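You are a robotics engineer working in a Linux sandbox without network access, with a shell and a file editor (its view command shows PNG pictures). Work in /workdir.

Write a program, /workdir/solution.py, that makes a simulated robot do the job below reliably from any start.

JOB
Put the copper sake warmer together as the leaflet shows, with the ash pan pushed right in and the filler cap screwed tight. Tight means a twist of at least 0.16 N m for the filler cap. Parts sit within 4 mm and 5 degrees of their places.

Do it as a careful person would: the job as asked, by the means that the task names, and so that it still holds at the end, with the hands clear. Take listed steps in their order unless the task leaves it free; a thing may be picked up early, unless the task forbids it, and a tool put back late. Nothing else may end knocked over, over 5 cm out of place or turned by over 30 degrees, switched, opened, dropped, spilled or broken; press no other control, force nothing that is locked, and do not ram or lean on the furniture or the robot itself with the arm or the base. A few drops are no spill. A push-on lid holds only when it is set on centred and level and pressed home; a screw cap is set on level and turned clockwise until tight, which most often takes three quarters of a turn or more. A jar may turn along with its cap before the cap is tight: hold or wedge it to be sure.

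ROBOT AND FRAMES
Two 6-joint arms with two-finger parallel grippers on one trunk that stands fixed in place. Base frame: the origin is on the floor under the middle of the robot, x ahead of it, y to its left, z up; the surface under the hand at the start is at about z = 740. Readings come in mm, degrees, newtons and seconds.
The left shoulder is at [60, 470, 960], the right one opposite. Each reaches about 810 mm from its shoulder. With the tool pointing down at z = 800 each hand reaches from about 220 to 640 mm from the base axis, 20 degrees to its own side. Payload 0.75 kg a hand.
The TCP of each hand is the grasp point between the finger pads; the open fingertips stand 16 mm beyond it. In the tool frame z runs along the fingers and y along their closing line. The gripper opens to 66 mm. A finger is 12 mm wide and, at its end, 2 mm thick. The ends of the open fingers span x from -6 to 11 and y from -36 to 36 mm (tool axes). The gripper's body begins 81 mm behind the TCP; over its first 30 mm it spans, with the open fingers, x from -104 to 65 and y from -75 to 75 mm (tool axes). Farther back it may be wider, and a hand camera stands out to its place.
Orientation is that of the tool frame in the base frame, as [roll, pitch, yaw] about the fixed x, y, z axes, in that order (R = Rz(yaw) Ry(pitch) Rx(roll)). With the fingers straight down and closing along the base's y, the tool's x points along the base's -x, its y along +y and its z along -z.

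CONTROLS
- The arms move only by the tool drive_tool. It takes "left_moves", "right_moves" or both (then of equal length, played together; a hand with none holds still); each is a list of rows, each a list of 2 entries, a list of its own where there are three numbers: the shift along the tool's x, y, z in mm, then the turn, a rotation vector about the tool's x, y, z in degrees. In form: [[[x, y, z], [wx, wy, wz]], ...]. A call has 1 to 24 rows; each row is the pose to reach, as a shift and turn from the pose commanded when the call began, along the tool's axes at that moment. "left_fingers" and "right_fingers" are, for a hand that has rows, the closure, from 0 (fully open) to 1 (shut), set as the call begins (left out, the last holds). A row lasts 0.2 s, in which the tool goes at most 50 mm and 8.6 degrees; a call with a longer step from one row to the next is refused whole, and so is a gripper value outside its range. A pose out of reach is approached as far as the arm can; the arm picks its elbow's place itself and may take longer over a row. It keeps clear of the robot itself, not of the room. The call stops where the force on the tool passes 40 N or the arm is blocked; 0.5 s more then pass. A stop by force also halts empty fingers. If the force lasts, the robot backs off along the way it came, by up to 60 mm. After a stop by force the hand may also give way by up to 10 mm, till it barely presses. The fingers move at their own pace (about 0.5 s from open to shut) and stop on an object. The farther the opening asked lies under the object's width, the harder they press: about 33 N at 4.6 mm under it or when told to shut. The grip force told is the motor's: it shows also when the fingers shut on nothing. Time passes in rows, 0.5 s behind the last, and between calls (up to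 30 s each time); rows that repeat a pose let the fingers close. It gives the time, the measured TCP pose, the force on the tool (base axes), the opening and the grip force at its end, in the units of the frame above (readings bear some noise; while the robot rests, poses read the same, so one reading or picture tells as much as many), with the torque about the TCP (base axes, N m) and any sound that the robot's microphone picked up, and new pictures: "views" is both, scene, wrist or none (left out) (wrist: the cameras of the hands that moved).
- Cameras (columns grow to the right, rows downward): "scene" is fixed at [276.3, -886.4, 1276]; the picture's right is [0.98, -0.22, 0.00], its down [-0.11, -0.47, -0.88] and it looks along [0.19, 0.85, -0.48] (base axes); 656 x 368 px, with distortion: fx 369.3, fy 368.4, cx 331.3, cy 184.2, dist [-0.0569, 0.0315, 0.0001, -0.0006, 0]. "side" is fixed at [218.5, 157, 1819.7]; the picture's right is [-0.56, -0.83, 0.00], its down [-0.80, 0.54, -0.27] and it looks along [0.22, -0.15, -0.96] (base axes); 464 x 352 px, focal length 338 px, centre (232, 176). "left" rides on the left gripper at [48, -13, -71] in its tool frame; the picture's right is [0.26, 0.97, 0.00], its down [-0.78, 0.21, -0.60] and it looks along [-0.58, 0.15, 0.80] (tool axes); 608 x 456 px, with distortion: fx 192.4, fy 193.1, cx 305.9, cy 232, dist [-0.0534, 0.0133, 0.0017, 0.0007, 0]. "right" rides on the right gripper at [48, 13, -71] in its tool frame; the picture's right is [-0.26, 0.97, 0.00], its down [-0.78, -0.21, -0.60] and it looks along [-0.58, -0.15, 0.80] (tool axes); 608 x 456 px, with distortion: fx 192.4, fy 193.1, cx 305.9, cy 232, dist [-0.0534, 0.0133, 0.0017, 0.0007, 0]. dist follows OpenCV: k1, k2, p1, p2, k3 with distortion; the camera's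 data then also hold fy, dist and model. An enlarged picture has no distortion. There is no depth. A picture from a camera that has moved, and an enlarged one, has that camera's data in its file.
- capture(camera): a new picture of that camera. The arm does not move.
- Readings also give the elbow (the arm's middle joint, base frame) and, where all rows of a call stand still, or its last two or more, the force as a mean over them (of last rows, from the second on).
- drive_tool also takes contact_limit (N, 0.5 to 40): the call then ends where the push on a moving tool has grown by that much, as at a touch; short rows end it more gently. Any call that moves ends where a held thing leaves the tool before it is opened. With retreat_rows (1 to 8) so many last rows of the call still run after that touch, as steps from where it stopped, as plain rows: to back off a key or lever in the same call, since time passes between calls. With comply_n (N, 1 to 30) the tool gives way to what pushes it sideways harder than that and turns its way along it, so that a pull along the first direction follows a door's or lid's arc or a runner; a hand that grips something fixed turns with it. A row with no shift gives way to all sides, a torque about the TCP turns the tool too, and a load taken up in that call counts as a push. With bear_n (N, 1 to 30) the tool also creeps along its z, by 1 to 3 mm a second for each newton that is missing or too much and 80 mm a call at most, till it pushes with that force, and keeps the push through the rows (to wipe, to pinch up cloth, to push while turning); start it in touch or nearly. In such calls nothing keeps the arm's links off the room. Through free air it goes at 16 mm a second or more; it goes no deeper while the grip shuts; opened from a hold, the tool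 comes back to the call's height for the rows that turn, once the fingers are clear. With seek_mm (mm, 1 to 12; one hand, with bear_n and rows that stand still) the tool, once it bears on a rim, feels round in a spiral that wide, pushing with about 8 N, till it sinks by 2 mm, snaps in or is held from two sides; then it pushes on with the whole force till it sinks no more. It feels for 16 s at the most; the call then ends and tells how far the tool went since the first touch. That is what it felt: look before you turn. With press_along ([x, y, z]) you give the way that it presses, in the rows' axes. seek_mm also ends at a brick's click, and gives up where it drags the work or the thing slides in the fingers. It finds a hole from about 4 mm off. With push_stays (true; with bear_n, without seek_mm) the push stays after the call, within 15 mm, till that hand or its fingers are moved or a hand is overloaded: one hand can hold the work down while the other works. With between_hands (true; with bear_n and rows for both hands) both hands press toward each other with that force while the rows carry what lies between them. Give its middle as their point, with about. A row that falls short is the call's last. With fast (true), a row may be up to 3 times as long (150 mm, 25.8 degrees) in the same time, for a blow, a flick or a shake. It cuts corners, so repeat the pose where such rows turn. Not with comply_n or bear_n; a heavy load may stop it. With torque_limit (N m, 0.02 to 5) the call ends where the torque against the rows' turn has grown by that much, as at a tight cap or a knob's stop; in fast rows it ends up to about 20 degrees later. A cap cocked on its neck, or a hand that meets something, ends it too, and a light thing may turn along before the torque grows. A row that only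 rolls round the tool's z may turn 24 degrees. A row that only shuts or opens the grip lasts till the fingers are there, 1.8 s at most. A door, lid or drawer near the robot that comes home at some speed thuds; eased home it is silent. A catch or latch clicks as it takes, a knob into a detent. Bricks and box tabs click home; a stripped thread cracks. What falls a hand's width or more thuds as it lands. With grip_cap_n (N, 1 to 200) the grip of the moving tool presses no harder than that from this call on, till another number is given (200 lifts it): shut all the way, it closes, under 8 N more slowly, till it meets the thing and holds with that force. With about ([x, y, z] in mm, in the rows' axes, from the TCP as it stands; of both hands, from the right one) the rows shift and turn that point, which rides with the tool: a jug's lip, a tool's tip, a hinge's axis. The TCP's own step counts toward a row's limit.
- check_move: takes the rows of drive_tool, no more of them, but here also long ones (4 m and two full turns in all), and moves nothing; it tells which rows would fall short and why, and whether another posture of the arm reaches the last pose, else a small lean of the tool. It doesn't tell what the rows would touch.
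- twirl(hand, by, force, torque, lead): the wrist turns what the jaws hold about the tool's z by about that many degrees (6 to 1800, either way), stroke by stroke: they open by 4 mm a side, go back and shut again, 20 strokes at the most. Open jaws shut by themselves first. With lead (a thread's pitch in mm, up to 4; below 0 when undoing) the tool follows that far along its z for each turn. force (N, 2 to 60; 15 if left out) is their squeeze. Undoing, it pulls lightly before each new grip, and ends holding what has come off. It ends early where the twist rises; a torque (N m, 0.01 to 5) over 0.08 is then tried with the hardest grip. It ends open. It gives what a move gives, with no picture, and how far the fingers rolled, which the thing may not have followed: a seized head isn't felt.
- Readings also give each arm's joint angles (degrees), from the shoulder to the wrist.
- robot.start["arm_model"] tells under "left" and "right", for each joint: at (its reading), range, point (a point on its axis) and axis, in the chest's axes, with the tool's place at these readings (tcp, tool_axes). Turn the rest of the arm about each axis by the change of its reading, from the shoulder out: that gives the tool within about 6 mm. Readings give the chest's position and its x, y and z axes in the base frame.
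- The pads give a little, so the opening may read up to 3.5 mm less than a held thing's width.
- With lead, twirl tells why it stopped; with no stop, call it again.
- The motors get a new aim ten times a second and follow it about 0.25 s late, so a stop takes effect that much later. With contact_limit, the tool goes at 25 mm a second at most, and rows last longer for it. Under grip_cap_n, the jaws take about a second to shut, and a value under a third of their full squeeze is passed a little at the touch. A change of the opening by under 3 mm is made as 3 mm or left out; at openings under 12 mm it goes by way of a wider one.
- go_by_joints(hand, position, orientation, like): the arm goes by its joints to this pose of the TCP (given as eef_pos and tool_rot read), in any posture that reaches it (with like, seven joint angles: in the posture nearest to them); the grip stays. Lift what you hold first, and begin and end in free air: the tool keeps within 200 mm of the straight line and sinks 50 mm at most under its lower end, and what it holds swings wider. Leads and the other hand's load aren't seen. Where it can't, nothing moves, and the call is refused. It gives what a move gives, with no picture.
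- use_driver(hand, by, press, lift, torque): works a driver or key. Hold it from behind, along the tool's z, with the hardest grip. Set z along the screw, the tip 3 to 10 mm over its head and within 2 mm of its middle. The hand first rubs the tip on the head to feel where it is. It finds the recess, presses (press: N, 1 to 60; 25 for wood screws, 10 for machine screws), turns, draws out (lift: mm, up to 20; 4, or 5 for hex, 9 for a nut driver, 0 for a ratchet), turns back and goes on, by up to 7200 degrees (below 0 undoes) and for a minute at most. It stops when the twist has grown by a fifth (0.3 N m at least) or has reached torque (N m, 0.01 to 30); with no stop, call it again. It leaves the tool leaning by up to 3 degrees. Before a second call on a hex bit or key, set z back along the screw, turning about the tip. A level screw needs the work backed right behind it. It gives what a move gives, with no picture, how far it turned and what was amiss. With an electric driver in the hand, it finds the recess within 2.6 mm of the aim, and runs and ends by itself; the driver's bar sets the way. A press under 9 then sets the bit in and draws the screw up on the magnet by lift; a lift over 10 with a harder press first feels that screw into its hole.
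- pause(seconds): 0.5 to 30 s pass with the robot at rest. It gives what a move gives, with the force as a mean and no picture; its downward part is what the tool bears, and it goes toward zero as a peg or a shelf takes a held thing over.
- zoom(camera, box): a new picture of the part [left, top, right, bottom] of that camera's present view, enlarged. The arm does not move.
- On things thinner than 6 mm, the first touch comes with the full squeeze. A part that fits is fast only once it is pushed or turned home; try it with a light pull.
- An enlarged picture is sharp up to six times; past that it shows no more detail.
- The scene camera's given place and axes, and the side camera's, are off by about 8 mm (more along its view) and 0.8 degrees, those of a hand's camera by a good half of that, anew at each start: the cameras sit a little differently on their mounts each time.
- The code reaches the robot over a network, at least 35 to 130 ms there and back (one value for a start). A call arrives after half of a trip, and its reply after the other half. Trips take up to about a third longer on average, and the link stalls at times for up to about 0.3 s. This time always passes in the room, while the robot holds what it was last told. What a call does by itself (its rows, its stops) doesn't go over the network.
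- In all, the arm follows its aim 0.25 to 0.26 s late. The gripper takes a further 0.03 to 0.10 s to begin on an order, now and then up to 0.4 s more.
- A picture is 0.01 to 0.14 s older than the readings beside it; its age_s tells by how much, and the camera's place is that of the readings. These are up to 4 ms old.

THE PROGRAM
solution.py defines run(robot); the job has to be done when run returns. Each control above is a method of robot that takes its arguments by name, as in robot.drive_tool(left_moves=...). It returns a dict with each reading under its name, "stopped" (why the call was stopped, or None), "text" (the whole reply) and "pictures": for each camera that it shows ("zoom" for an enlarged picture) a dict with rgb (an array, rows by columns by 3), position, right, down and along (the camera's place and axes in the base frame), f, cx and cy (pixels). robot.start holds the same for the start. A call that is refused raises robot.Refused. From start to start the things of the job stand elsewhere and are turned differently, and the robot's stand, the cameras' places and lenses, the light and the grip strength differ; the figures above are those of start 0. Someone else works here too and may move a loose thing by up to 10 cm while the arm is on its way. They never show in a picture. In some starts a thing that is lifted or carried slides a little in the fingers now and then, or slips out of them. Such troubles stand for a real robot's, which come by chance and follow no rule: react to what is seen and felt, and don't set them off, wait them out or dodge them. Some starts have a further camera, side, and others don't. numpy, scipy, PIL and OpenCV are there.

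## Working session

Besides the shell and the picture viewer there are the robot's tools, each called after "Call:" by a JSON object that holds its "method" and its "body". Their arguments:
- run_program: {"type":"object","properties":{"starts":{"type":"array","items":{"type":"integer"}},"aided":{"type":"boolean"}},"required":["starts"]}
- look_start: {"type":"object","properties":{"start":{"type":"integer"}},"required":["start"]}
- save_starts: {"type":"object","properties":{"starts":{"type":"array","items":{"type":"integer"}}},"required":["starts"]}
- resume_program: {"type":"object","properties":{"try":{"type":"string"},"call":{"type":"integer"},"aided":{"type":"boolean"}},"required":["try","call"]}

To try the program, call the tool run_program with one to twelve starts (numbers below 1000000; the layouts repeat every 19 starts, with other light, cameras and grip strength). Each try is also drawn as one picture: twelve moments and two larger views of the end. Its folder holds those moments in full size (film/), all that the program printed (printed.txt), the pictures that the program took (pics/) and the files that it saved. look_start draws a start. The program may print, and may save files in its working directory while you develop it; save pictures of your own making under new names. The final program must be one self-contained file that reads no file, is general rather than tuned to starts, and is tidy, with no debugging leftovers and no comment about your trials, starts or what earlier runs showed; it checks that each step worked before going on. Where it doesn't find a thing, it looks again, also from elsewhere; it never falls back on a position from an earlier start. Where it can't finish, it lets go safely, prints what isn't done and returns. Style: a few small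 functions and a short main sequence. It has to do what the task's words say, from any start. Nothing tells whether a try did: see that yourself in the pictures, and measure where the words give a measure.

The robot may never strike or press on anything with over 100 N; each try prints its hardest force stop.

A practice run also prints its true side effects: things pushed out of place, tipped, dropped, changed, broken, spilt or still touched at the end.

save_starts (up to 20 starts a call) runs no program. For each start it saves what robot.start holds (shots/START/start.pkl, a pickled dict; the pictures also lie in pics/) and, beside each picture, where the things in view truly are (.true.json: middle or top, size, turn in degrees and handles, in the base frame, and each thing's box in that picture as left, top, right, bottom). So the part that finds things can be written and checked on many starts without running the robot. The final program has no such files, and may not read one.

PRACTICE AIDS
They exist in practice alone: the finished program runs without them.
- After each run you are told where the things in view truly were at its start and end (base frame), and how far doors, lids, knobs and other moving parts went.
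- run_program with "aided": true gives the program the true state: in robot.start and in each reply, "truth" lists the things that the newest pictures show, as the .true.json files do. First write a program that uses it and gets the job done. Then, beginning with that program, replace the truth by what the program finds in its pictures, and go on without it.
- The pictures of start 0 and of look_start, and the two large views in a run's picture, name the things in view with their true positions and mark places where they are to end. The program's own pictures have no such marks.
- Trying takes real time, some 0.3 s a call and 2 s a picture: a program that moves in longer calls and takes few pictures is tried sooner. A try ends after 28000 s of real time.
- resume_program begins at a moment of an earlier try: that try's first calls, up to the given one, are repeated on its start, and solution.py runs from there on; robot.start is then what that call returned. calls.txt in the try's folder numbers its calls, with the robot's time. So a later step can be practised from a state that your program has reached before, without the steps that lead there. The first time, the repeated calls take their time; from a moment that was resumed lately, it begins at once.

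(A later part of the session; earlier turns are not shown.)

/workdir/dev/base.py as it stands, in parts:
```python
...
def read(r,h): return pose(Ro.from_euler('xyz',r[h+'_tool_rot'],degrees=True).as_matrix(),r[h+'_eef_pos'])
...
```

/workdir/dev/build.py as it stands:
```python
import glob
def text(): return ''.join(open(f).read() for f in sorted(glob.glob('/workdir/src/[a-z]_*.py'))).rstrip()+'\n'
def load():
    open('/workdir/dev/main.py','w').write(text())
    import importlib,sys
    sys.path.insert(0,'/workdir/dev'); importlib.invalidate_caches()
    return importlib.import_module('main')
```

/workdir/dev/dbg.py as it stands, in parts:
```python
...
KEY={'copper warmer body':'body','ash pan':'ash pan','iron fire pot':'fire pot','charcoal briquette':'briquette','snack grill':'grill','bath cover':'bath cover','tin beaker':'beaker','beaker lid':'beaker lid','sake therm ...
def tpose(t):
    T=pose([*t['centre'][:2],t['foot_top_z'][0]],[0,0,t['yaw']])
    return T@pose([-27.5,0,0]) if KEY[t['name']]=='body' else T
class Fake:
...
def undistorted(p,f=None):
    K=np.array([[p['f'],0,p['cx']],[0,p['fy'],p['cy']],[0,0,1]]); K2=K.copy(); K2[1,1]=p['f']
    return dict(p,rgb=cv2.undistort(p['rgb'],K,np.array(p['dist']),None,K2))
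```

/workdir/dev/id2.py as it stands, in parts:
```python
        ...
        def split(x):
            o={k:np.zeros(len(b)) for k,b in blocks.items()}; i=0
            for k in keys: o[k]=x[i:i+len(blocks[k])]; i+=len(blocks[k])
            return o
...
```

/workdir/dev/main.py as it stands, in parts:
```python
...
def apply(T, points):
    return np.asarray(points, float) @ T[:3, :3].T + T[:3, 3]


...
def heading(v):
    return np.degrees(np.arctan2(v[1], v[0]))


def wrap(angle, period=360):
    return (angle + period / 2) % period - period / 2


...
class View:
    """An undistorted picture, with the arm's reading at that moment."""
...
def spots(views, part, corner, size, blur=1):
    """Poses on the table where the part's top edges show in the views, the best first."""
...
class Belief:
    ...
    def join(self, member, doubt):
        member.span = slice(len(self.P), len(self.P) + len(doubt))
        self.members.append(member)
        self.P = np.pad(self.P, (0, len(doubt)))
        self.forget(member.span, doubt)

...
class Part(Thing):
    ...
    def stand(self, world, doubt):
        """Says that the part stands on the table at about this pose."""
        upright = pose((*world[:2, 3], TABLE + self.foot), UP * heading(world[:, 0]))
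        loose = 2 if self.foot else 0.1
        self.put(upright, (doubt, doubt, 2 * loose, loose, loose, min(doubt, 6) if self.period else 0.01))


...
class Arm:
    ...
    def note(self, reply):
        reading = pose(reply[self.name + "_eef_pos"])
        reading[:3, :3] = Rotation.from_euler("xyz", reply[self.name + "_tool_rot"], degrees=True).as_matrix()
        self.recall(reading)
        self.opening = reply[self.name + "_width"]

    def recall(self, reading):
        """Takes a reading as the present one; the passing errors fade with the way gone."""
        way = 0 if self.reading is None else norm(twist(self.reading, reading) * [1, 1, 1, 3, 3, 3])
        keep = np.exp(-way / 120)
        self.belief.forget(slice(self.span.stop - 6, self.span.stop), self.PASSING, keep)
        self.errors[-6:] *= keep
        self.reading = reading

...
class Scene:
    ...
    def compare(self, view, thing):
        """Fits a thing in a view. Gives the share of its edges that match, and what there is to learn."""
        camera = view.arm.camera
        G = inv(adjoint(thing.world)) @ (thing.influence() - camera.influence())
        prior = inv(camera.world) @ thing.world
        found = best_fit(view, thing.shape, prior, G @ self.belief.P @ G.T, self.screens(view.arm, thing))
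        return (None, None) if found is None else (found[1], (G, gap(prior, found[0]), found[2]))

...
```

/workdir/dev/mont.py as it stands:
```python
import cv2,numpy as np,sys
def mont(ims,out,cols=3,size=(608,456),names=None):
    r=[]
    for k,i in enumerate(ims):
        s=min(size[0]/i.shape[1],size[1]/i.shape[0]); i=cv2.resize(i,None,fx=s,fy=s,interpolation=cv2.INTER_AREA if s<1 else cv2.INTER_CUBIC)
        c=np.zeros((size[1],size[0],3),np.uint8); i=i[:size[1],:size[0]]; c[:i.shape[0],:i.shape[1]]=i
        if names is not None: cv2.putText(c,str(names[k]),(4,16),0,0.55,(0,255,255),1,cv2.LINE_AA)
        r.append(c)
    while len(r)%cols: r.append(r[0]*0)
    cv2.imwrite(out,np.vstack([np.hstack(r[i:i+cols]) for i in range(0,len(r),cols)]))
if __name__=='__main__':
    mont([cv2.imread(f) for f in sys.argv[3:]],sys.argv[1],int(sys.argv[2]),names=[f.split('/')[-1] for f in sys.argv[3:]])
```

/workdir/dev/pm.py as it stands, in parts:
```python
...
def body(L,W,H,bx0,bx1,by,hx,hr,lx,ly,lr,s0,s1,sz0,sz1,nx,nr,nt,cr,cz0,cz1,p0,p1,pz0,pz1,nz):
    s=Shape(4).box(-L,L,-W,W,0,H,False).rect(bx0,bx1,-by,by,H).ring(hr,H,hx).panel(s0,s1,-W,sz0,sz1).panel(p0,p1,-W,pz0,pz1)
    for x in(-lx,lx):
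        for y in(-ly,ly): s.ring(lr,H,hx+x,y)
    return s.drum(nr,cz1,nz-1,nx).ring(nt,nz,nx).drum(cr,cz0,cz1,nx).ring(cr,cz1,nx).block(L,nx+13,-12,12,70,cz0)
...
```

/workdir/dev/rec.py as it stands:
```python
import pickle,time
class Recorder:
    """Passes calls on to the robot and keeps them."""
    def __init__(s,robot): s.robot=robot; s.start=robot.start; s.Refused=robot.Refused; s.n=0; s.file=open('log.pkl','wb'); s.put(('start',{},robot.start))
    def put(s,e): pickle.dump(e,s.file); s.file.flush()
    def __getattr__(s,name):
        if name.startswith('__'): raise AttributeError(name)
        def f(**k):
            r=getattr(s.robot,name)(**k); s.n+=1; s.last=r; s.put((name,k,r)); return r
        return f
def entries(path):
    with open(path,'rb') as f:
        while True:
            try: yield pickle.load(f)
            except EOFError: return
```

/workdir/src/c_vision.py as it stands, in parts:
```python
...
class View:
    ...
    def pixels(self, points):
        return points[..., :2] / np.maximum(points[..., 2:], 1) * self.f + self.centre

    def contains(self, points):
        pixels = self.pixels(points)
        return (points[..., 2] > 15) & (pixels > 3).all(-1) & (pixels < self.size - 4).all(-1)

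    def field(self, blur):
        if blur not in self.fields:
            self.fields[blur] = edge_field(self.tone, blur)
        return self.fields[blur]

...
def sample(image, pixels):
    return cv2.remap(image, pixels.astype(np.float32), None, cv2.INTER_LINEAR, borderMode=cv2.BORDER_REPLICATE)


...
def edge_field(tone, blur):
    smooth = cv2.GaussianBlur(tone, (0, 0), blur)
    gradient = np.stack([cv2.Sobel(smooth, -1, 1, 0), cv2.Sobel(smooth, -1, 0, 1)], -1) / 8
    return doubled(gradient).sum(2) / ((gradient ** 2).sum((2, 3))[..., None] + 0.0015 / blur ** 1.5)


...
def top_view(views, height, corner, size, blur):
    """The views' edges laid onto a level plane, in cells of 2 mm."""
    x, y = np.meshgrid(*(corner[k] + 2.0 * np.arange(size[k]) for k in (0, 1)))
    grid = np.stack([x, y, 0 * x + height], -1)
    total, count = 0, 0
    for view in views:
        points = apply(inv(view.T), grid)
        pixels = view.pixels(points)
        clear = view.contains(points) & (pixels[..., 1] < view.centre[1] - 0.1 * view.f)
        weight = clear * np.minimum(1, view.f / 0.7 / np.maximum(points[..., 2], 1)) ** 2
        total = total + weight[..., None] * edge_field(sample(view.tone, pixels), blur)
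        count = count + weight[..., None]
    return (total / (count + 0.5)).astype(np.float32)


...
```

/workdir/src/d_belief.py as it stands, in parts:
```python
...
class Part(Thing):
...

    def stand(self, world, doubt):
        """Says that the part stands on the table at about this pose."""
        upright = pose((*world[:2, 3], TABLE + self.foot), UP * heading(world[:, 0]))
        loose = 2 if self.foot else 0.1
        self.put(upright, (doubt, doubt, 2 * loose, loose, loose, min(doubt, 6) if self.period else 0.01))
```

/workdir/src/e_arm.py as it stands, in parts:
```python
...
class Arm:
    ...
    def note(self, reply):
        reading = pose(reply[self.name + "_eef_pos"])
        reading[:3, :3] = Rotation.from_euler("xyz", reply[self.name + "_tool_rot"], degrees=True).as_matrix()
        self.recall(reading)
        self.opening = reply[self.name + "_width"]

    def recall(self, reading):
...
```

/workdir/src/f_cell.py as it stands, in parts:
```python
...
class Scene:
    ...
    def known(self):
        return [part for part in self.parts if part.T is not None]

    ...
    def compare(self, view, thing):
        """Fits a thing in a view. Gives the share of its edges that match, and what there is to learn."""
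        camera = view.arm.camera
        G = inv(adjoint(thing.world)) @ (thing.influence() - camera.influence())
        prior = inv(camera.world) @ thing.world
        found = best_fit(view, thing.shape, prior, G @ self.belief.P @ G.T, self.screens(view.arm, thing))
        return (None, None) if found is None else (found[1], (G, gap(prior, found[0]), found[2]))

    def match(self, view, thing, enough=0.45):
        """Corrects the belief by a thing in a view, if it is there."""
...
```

View /workdir/pics/a.png

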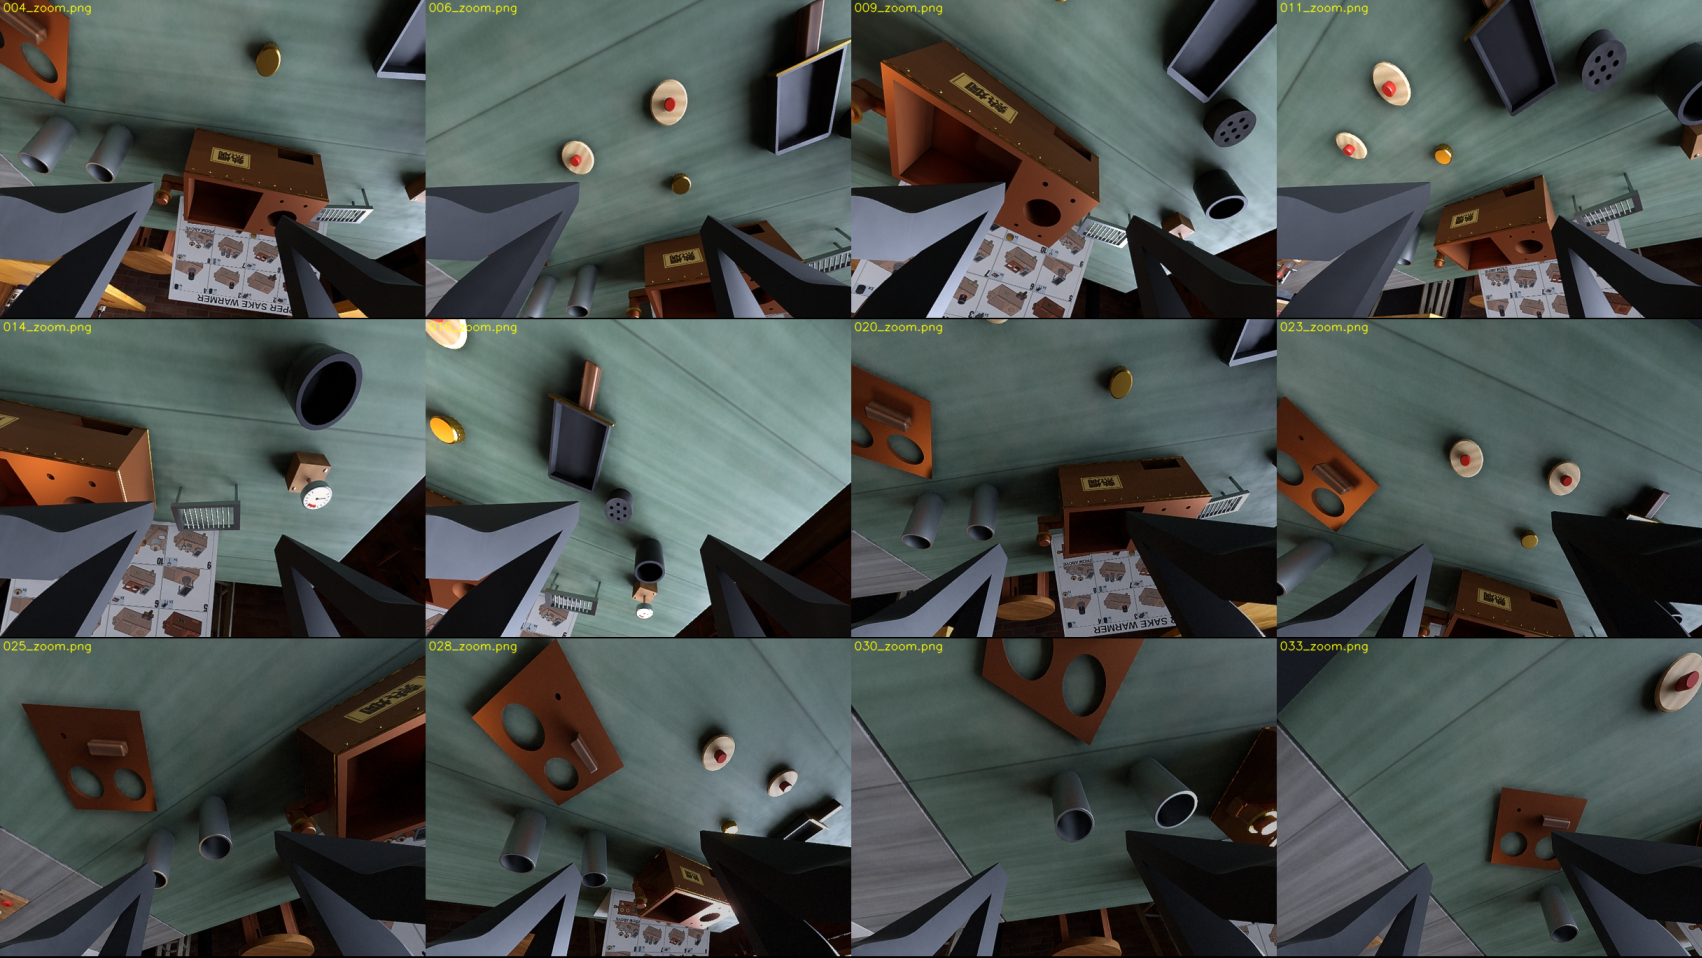

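```bash
cd /workdir; cat > dev/sv.py <<'E'
from dbg import *
from rec import entries
from mont import mont
import glob,time
TR=pickle.load(open('/workdir/truth19.pkl','rb'))
def load(run,count=99):
    es=entries(run+'/log.pkl'); S=Scene(Fake(next(es)[2])); views=[]
    for name,k,r in es:
        if name=='drive_tool':
            for a in (S.left,S.right):
                if a.name+'_moves' in k: a.note(r)
        elif name=='zoom':
            a=getattr(S,k['camera']); views.append(View(r['pictures']['zoom'],a))
            if len(views)>=count: break
    return S,views,TR[int(run.split('start')[-1])%19]
def truth(tr,name): return [tpose(t) for t in tr if KEY[t['name']]==name]
E
cat > dev/s1.py <<'E'
from sv import *
for run in sorted(glob.glob('/workdir/runs/01[23]_*')):
    S,views,tr=load(run); B=truth(tr,'body')[0]
    for i in (0,2,6,8):
        v=views[i]; v.arm.recall(v.reading); t=time.time()
        c=spots([v],S.body,(300,-500),(300,500),2)[:6]; t1=time.time()-t
        out=[]
        for m,T in c:
            S.body.stand(T,12); sh,les=S.compare(v,S.body)
            out.append('%.2f/%.2f(%d,%d)'%(m,sh or 0,norm(T[:2,3]-B[:2,3]),wrap(heading(T[:,0])-heading(B[:,0]))))
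        S.body.T=None
        print(run[-6:],i,' '.join(out),'%.1f %.1f'%(t1,time.time()-t))
E
cd dev; python3 s1.py
```

```text
start3 0 0.28/0.85(18,-1) 0.24/0.55(61,-95) 0.22/0.39(74,84) 0.21/0.50(104,175) 0.20/0.46(61,81) 0.20/0.46(52,-95) 1.5 1.8
start3 2 0.22/0.86(15,1) 0.20/0.60(61,-90) 0.18/0.53(99,178) 0.16/0.45(59,6) 0.16/0.31(59,55) 0.16/0.34(45,-90) 1.5 1.8
start3 6 0.24/0.85(19,1) 0.22/0.37(243,-173) 0.20/0.36(174,-82) 0.19/0.62(77,-87) 0.18/0.37(146,6) 0.18/0.45(57,92) 1.5 1.8
start3 8 0.19/0.36(244,-171) 0.17/0.94(5,1) 0.17/0.31(182,-82) 0.16/0.23(297,-30) 0.15/0.33(276,-173) 0.15/0.27(170,3) 1.5 1.7
start4 0 0.45/0.87(8,2) 0.25/0.44(92,-91) 0.25/0.45(117,-175) 0.23/0.37(135,-177) 0.20/0.87(23,12) 0.19/0.63(101,4) 1.5 1.8
start4 2 0.18/0.84(12,2) 0.17/0.24(107,-133) 0.17/0.37(60,93) 0.17/0.36(137,-175) 0.17/0.28(92,-130) 0.17/0.44(72,-89) 1.5 1.7
start4 6 0.46/0.86(22,-5) 0.31/0.54(87,176) 0.28/0.60(70,-94) 0.25/0.38(56,82) 0.20/0.40(161,174) 0.19/0.86(28,4) 1.5 1.8
start4 8 0.39/0.83(24,-5) 0.32/0.45(91,174) 0.31/0.58(77,-94) 0.28/0.54(53,85) 0.21/0.36(90,163) 0.18/0.36(104,169) 1.4 1.7
start5 0 0.40/0.81(26,1) 0.29/0.51(114,-178) 0.25/0.39(99,90) 0.25/0.36(65,-86) 0.23/0.51(93,179) 0.21/0.46(135,-175) 1.4 1.7
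start5 2 0.43/0.65(10,1) 0.23/0.31(133,-178) 0.22/0.27(127,171) 0.22/0.49(112,-173) 0.22/0.37(81,-89) 0.19/0.36(73,-84) 1.4 1.7
start5 6 0.37/0.82(18,7) 0.26/0.60(70,-86) 0.25/0.59(59,-79) 0.23/0.48(95,-178) 0.22/0.38(66,93) 0.22/0.48(68,-165) 1.4 1.7
start5 8 0.18/0.57(45,-84) 0.18/0.74(38,9) 0.17/0.44(90,100) 0.17/0.30(72,106) 0.16/0.43(200,-71) 0.15/0.22(280,163) 1.4 1.6
start6 0 0.38/0.86(26,3) 0.24/0.37(119,-179) 0.22/0.32(126,175) 0.21/0.86(78,3) 0.21/0.38(87,-171) 0.20/0.59(69,-85) 1.4 1.7
start6 2 0.27/0.90(12,3) 0.21/0.33(127,-174) 0.18/0.40(41,34) 0.18/0.48(65,-88) 0.17/0.42(71,92) 0.17/0.32(58,55) 1.5 1.8
start6 6 0.37/0.84(33,3) 0.28/0.55(104,-90) 0.25/0.46(51,89) 0.25/0.55(110,-179) 0.22/0.44(148,-179) 0.21/0.43(152,-179) 1.6 1.9
start6 8 0.38/0.78(17,0) 0.33/0.54(90,-88) 0.31/0.55(69,92) 0.31/0.44(111,-179) 0.19/0.48(85,-179) 0.19/0.35(110,167) 1.6 1.8
start7 0 0.46/0.92(7,0) 0.27/0.54(80,-88) 0.26/0.43(77,86) 0.26/0.55(113,179) 0.22/0.41(136,179) 0.19/0.32(116,-10) 1.5 1.8
start7 2 0.30/0.92(5,0) 0.18/0.46(138,179) 0.18/0.92(25,-2) 0.18/0.27(59,-101) 0.17/0.44(87,179) 0.16/0.57(115,-177) 1.5 1.8
start7 6 0.37/0.89(4,0) 0.28/0.54(111,179) 0.27/0.47(79,88) 0.26/0.59(80,-88) 0.22/0.41(134,177) 0.21/0.28(218,-23) 1.5 1.8
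start7 8 0.21/0.88(5,2) 0.19/0.44(86,96) 0.19/0.27(261,12) 0.18/0.57(78,-88) 0.17/0.52(119,-177) 0.17/0.20(364,-169) 1.5 1.8
start8 0 0.21/0.82(33,-10) 0.19/0.43(87,-114) 0.18/0.46(103,55) 0.18/0.83(36,-7) 0.17/0.42(26,-98) 0.17/0.37(112,177) 1.5 1.8
start8 2 0.14/0.20(58,-93) 0.14/0.28(224,-124) 0.14/0.47(76,-106) 0.14/0.52(43,175) 0.13/0.31(60,-98) 0.13/0.47(117,81) 1.5 1.7
start8 6 0.25/0.80(17,-2) 0.18/0.36(336,175) 0.17/0.80(60,13) 0.17/0.38(97,177) 0.17/0.44(80,-93) 0.17/0.27(99,-15) 1.5 1.8
start8 8 0.22/0.82(10,-2) 0.18/0.82(35,-2) 0.17/0.51(103,177) 0.16/0.30(181,8) 0.16/0.53(84,-93) 0.16/0.51(108,-174) 1.5 1.8
```

```bash
cd /workdir; python3 - <<'E'
s=open('src/e_arm.py').read()
s=s.replace('''        self.recall(reading)
        self.opening =''','''        self.recall(reading)
        self.latest = reading
        self.opening =''')
open('src/e_arm.py','w').write(s)
s=open('src/f_cell.py').read()
s=s.replace('''        camera = view.arm.camera
        G = inv''','''        camera = view.arm.camera
        G = inv''')
s=s.rstrip()+'''

    def replay(self, views):
        """Goes through earlier views, each with its arm as it was read then."""
        for view in views:
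            view.arm.recall(view.reading)
            view.T = view.arm.camera.world
            yield view
        for arm in (self.left, self.right):
            arm.recall(arm.latest)

    def support(self, part, T, views, doubt):
        """How well the nearest views bear out that the part stands at about T."""
        part.stand(T, doubt)
        middle = T[:3, 3] + UP * part.level
        views = sorted((view for view in views if view.shows(middle)), key=lambda view: norm(view.T[:3, 3] - middle))
        shares = [self.compare(view, part)[0] for view in self.replay(views[:4])]
        shares = [share for share in shares if share is not None]
        part.T = None
        return (sum(shares) + 0.1) / (len(shares) + 0.3)

    def vacant(self, part, T):
        """Whether the part's middle at T lies outside all known parts."""
        return all(other.distance(T[:2, 3]) > 12 for other in self.known() if other is not part)

    def discover(self, part, views, corner=(260, -620), size=(290, 610), blur=1):
        """Searches the views for a part on the table."""
        places = [T for _, T in spots(views, part, corner, size, blur) if self.vacant(part, T)][:5]
        supports = [self.support(part, T, views, 6 * blur) for T in places]
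        self.debug = list(zip(supports, places))
        if max(supports, default=0) < 0.45:
            return False
        part.stand(places[np.argmax(supports)], 6 * blur)
        for view in self.replay(views):
            self.match(view, part)
        return True


'''
open('src/f_cell.py','w').write(s)
s=open('src/c_vision.py').read()
s=s.replace('''    def field(self, blur):''','''    def shows(self, points):
        """Whether points of the base frame lie in the picture, short of the fingers."""
        points = apply(inv(self.T), points)
        return self.contains(points) & (points[..., 1] < -0.1 * points[..., 2])

    def field(self, blur):''')
s=s.replace('''        pixels = view.pixels(points)
        clear = view.contains(points) & (pixels[..., 1] < view.centre[1] - 0.1 * view.f)
        weight = clear * np.minimum(1, view.f / 0.7 / np.maximum(points[..., 2], 1)) ** 2
        total = total + weight[..., None] * edge_field(sample(view.tone, pixels), blur)''','''        weight = view.shows(grid) * np.minimum(1, view.f / 0.7 / np.maximum(points[..., 2], 1)) ** 2
        total = total + weight[..., None] * edge_field(sample(view.tone, view.pixels(points)), blur)''')
open('src/c_vision.py','w').write(s)
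s=open('src/d_belief.py').read()
s=s.replace('''    def stand(self, world, doubt):''','''    def distance(self, point):
        """How far a point of the table lies outside the part, seen from above."""
        hull = cv2.convexHull(apply(self.world, self.shape.corners)[:, :2].astype(np.float32))
        return -cv2.pointPolygonTest(hull, tuple(map(float, point)), True)

    def stand(self, world, doubt):''')
open('src/d_belief.py','w').write(s)
E
cat > dev/s2.py <<'E'
from sv import *
import sys
for run in sorted(glob.glob('/workdir/runs/'+sys.argv[1])):
    S,views,tr=load(run,12); B=truth(tr,'body')[0]; t=time.time()
    for v in S.replay(views): S.match(v,v.arm.fingers)
    for p in S.parts:
        if p is S.body:
            ok=S.discover(p,views[:1],blur=2)
            for _ in range(2):
                n=[S.match(v,p,.6) for v in S.replay(views)]
            print(run[-6:],''.join('x' if k else '.' for k in n)); list(S.replay(views))
        else: ok=S.discover(p,views)
        d=lambda T:min(norm(T[:2,3]-G[:2,3]) for G in truth(tr,p.name))
        print('  %-12s'%p.name,ok and '%.1f'%d(p.T),' '.join('%.2f(%d)'%(m,d(T)) for m,T in S.debug))
    print('%.0f s'%(time.time()-t))
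E
cd dev; python3 s2.py '01[23]_*'
```

```text
start3 xxxxx.xxxxx.
  body         2.5 0.74(12) 0.50(65) 0.47(98) 0.36(70) 0.43(58)
  bath cover   1.8 0.85(1) 0.47(46) 0.37(62) 0.32(238) 0.34(253)
  ash pan      1.6 0.68(2) 0.56(50) 0.40(40) 0.36(59) 0.54(364)
  grill        4.3 0.77(4) 0.26(192) 0.28(184) 0.33(797) 0.36(960)
  fire pot     6.3 0.77(5) 0.48(742) 0.22(354) 0.31(80) 0.44(597)
  beaker       3.5 0.73(3) 0.68(4) 0.41(570) 0.31(167) 0.24(580)
  beaker       4.7 0.68(6) 0.36(568) 0.24(582) 0.28(607) 0.31(538)
  beaker lid   0.8 0.70(2) 0.73(1) 0.52(537) 0.35(115) 0.17(465)
  beaker lid   0.8 0.70(2) 0.52(537) 0.36(114) 0.17(465) 0.31(436)
  briquette    4.8 0.80(5) 0.43(253) 0.34(214) 0.35(201) 0.31(274)
  thermometer  7.0 0.62(7) 0.35(70) 0.36(38) 0.27(167) 0.32(145)
  filler cap   1.6 0.78(2) 0.38(381) 0.33(478) 0.78(27) 0.33(406)
16 s
start4 xxxxx.xxxxxx
  body         6.5 0.74(12) 0.45(90) 0.46(119) 0.35(131) 0.74(25)
  bath cover   8.0 0.83(8) 0.46(38) 0.41(61) 0.38(182) 0.40(194)
  ash pan      8.1 0.63(7) 0.48(42) 0.32(38) 0.40(39) 0.26(149)
  grill        4.1 0.27(212) 0.33(210) 0.71(3) 0.24(323) 0.37(213)
  fire pot     1.8 0.73(3) 0.32(173) 0.58(700) 0.55(639) 0.43(750)
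  beaker       7.7 0.65(7) 0.70(7) 0.29(633) 0.22(235) 0.43(44)
  beaker       6.7 0.65(7) 0.22(235) 0.28(632) 0.23(256) 0.43(43)
  beaker lid   5.9 0.62(6) 0.58(5) 0.47(414) 0.31(48) 0.32(124)
  beaker lid   5.8 0.59(5) 0.47(414) 0.31(50) 0.32(124) 0.40(315)
  briquette    3.8 0.81(3) 0.36(367) 0.48(235) 0.50(690) 0.47(716)
  thermometer  0.9 0.63(1) 0.36(191) 0.36(454) 0.32(286) 0.45(690)
  filler cap   6.1 0.59(6) 0.44(340) 0.35(261) 0.51(438) 0.45(325)
17 s
start5 xxxxxxxxxx..
  body         5.6 0.70(26) 0.47(119) 0.36(104) 0.40(68) 0.47(95)
  bath cover   5.0 0.85(4) 0.47(45) 0.44(66) 0.27(433) 0.21(302)
  ash pan      9.0 0.59(9) 0.53(41) 0.33(323) 0.31(278) 0.30(283)
  grill        6.3 0.72(8) 0.33(143) 0.30(136) 0.32(160) 0.33(58)
  fire pot     4.6 0.64(7) 0.29(590) 0.51(778) 0.51(650) 0.32(521)
  beaker       6.1 0.77(7) 0.73(6) 0.40(574) 0.56(262) 0.56(264)
  beaker       6.8 0.73(6) 0.40(568) 0.56(262) 0.27(297) 0.57(264)
  beaker lid   6.4 0.68(6) 0.74(5) 0.45(606) 0.36(123) 0.18(610)
  beaker lid   6.7 0.68(6) 0.45(606) 0.36(121) 0.18(608) 0.29(508)
  briquette    4.9 0.75(5) 0.49(165) 0.36(122) 0.36(114) 0.27(927)
  thermometer  4.3 0.63(3) 0.36(51) 0.24(197) 0.32(76) 0.34(448)
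  filler cap   6.3 0.71(6) 0.37(408) 0.62(34) 0.31(663) 0.28(515)
16 s
start6 xxxxxxxxxxxx
  body         18.2 0.75(22) 0.43(118) 0.30(123) 0.75(81) 0.42(90)
  bath cover   17.0 0.84(16) 0.49(54) 0.27(361) 0.40(267) 0.25(355)
  ash pan      14.9 0.58(14) 0.48(50) 0.32(27) 0.38(52) 0.25(135)
  grill        19.2 0.77(19) 0.26(203) 0.32(199) 0.40(629) 0.27(211)
  fire pot     17.9 0.75(15) 0.55(733) 0.30(559) 0.28(251) 0.34(99)
  beaker       16.5 0.63(15) 0.66(17) 0.27(254) 0.20(252) 0.24(614)
  beaker       16.3 0.63(16) 0.28(254) 0.20(252) 0.31(130) 0.36(342)
  beaker lid   13.6 0.67(15) 0.68(14) 0.43(313) 0.33(130) 0.36(180)
  beaker lid   14.3 0.67(15) 0.46(313) 0.33(128) 0.36(180) 0.36(471)
  briquette    13.7 0.80(13) 0.80(5) 0.45(331) 0.80(17) 0.37(211)
  thermometer  20.0 0.68(20) 0.29(145) 0.33(148) 0.37(289) 0.36(535)
  filler cap   14.3 0.74(17) 0.45(380) 0.33(521) 0.39(272) 0.39(172)
18 s
start7 xxxxxxxxxxx.
  body         2.5 0.80(13) 0.50(85) 0.42(80) 0.52(119) 0.42(130)
  bath cover   2.6 0.86(3) 0.48(48) 0.28(149) 0.27(133) 0.32(58)
  ash pan      3.6 0.77(4) 0.61(47) 0.40(39) 0.39(41) 0.76(27)
  grill        1.4 0.71(1) 0.32(213) 0.36(57) 0.33(975) 0.27(807)
  fire pot     3.1 0.83(1) 0.39(123) 0.42(777) 0.23(568) 0.28(943)
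  beaker       2.5 0.81(1) 0.79(2) 0.36(636) 0.22(217) 0.43(480)
  beaker       3.1 0.80(2) 0.36(636) 0.22(217) 0.44(478) 0.24(591)
  beaker lid   0.2 0.74(1) 0.76(1) 0.40(134) 0.48(604) 0.39(529)
  beaker lid   0.2 0.74(1) 0.40(134) 0.48(605) 0.32(150) 0.39(529)
  briquette    2.9 0.90(3) 0.49(218) 0.90(16) 0.48(181) 0.39(166)
  thermometer  2.7 0.65(4) 0.36(197) 0.53(226) 0.34(395) 0.58(210)
  filler cap   1.1 0.84(2) 0.34(348) 0.38(480) 0.35(487) 0.42(381)
17 s
start8 xxxx..xxxxxx
  body         6.7 0.72(32) 0.72(31) 0.43(91) 0.34(107) 0.72(34)
  bath cover   9.5 0.81(8) 0.58(39) 0.48(20) 0.38(44) 0.26(135)
  ash pan      5.7 0.65(5) 0.51(47) 0.46(53) 0.38(32) 0.49(233)
  grill        6.4 0.75(6) 0.40(51) 0.34(123) 0.33(112) 0.43(570)
  fire pot     4.5 0.84(5) 0.55(740) 0.37(133) 0.53(585) 0.34(513)
  beaker       10.8 0.65(11) 0.64(13) 0.23(298) 0.26(659) 0.27(224)
  beaker       13.4 0.64(15) 0.23(298) 0.27(658) 0.34(224) 0.48(80)
  beaker lid   9.1 0.70(7) 0.74(8) 0.38(155) 0.53(473) 0.40(515)
  beaker lid   7.4 0.70(7) 0.37(155) 0.53(473) 0.39(515) 0.47(457)
  briquette    2.3 0.88(2) 0.41(324) 0.40(392) 0.33(830) 0.51(172)
  thermometer  6.1 0.74(5) 0.30(633) 0.39(680) 0.43(388) 0.39(408)
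  filler cap   5.5 0.75(3) 0.45(350) 0.39(704) 0.33(553) 0.42(280)
17 s
```

```bash
cd /workdir; cat > dev/s3.py <<'E'
from sv import *
ims=[]
for n in (0,3,8,12):
    s=pickle.load(open('/workdir/shots/%d/start.pkl'%n,'rb'))
    p=undistorted(s['pictures']['scene']); R=np.c_[p['right'],p['down'],p['along']]
    im=cv2.resize((255*(p['rgb'][:,:,::-1]/255.)**.6).astype(np.uint8),None,fx=1.4,fy=1.4)
    def px(P):
        q=(np.array(P,float)-p['position'])@R; return tuple(((q[:2]/q[2]*p['f']+[p['cx'],p['cy']])*1.4).astype(int))
    for x,z,c in((200,740,(0,0,255)),(250,740,(0,255,255)),(750,740,(0,255,0))):
        for y in range(-600,601,50): cv2.circle(im,px([x,y,z]),2,c,-1)
    ims.append(im)
mont(ims,'/workdir/pics/a.png',2,(918,515))
E
cd dev; python3 s3.py
```

```text
(no output)
```

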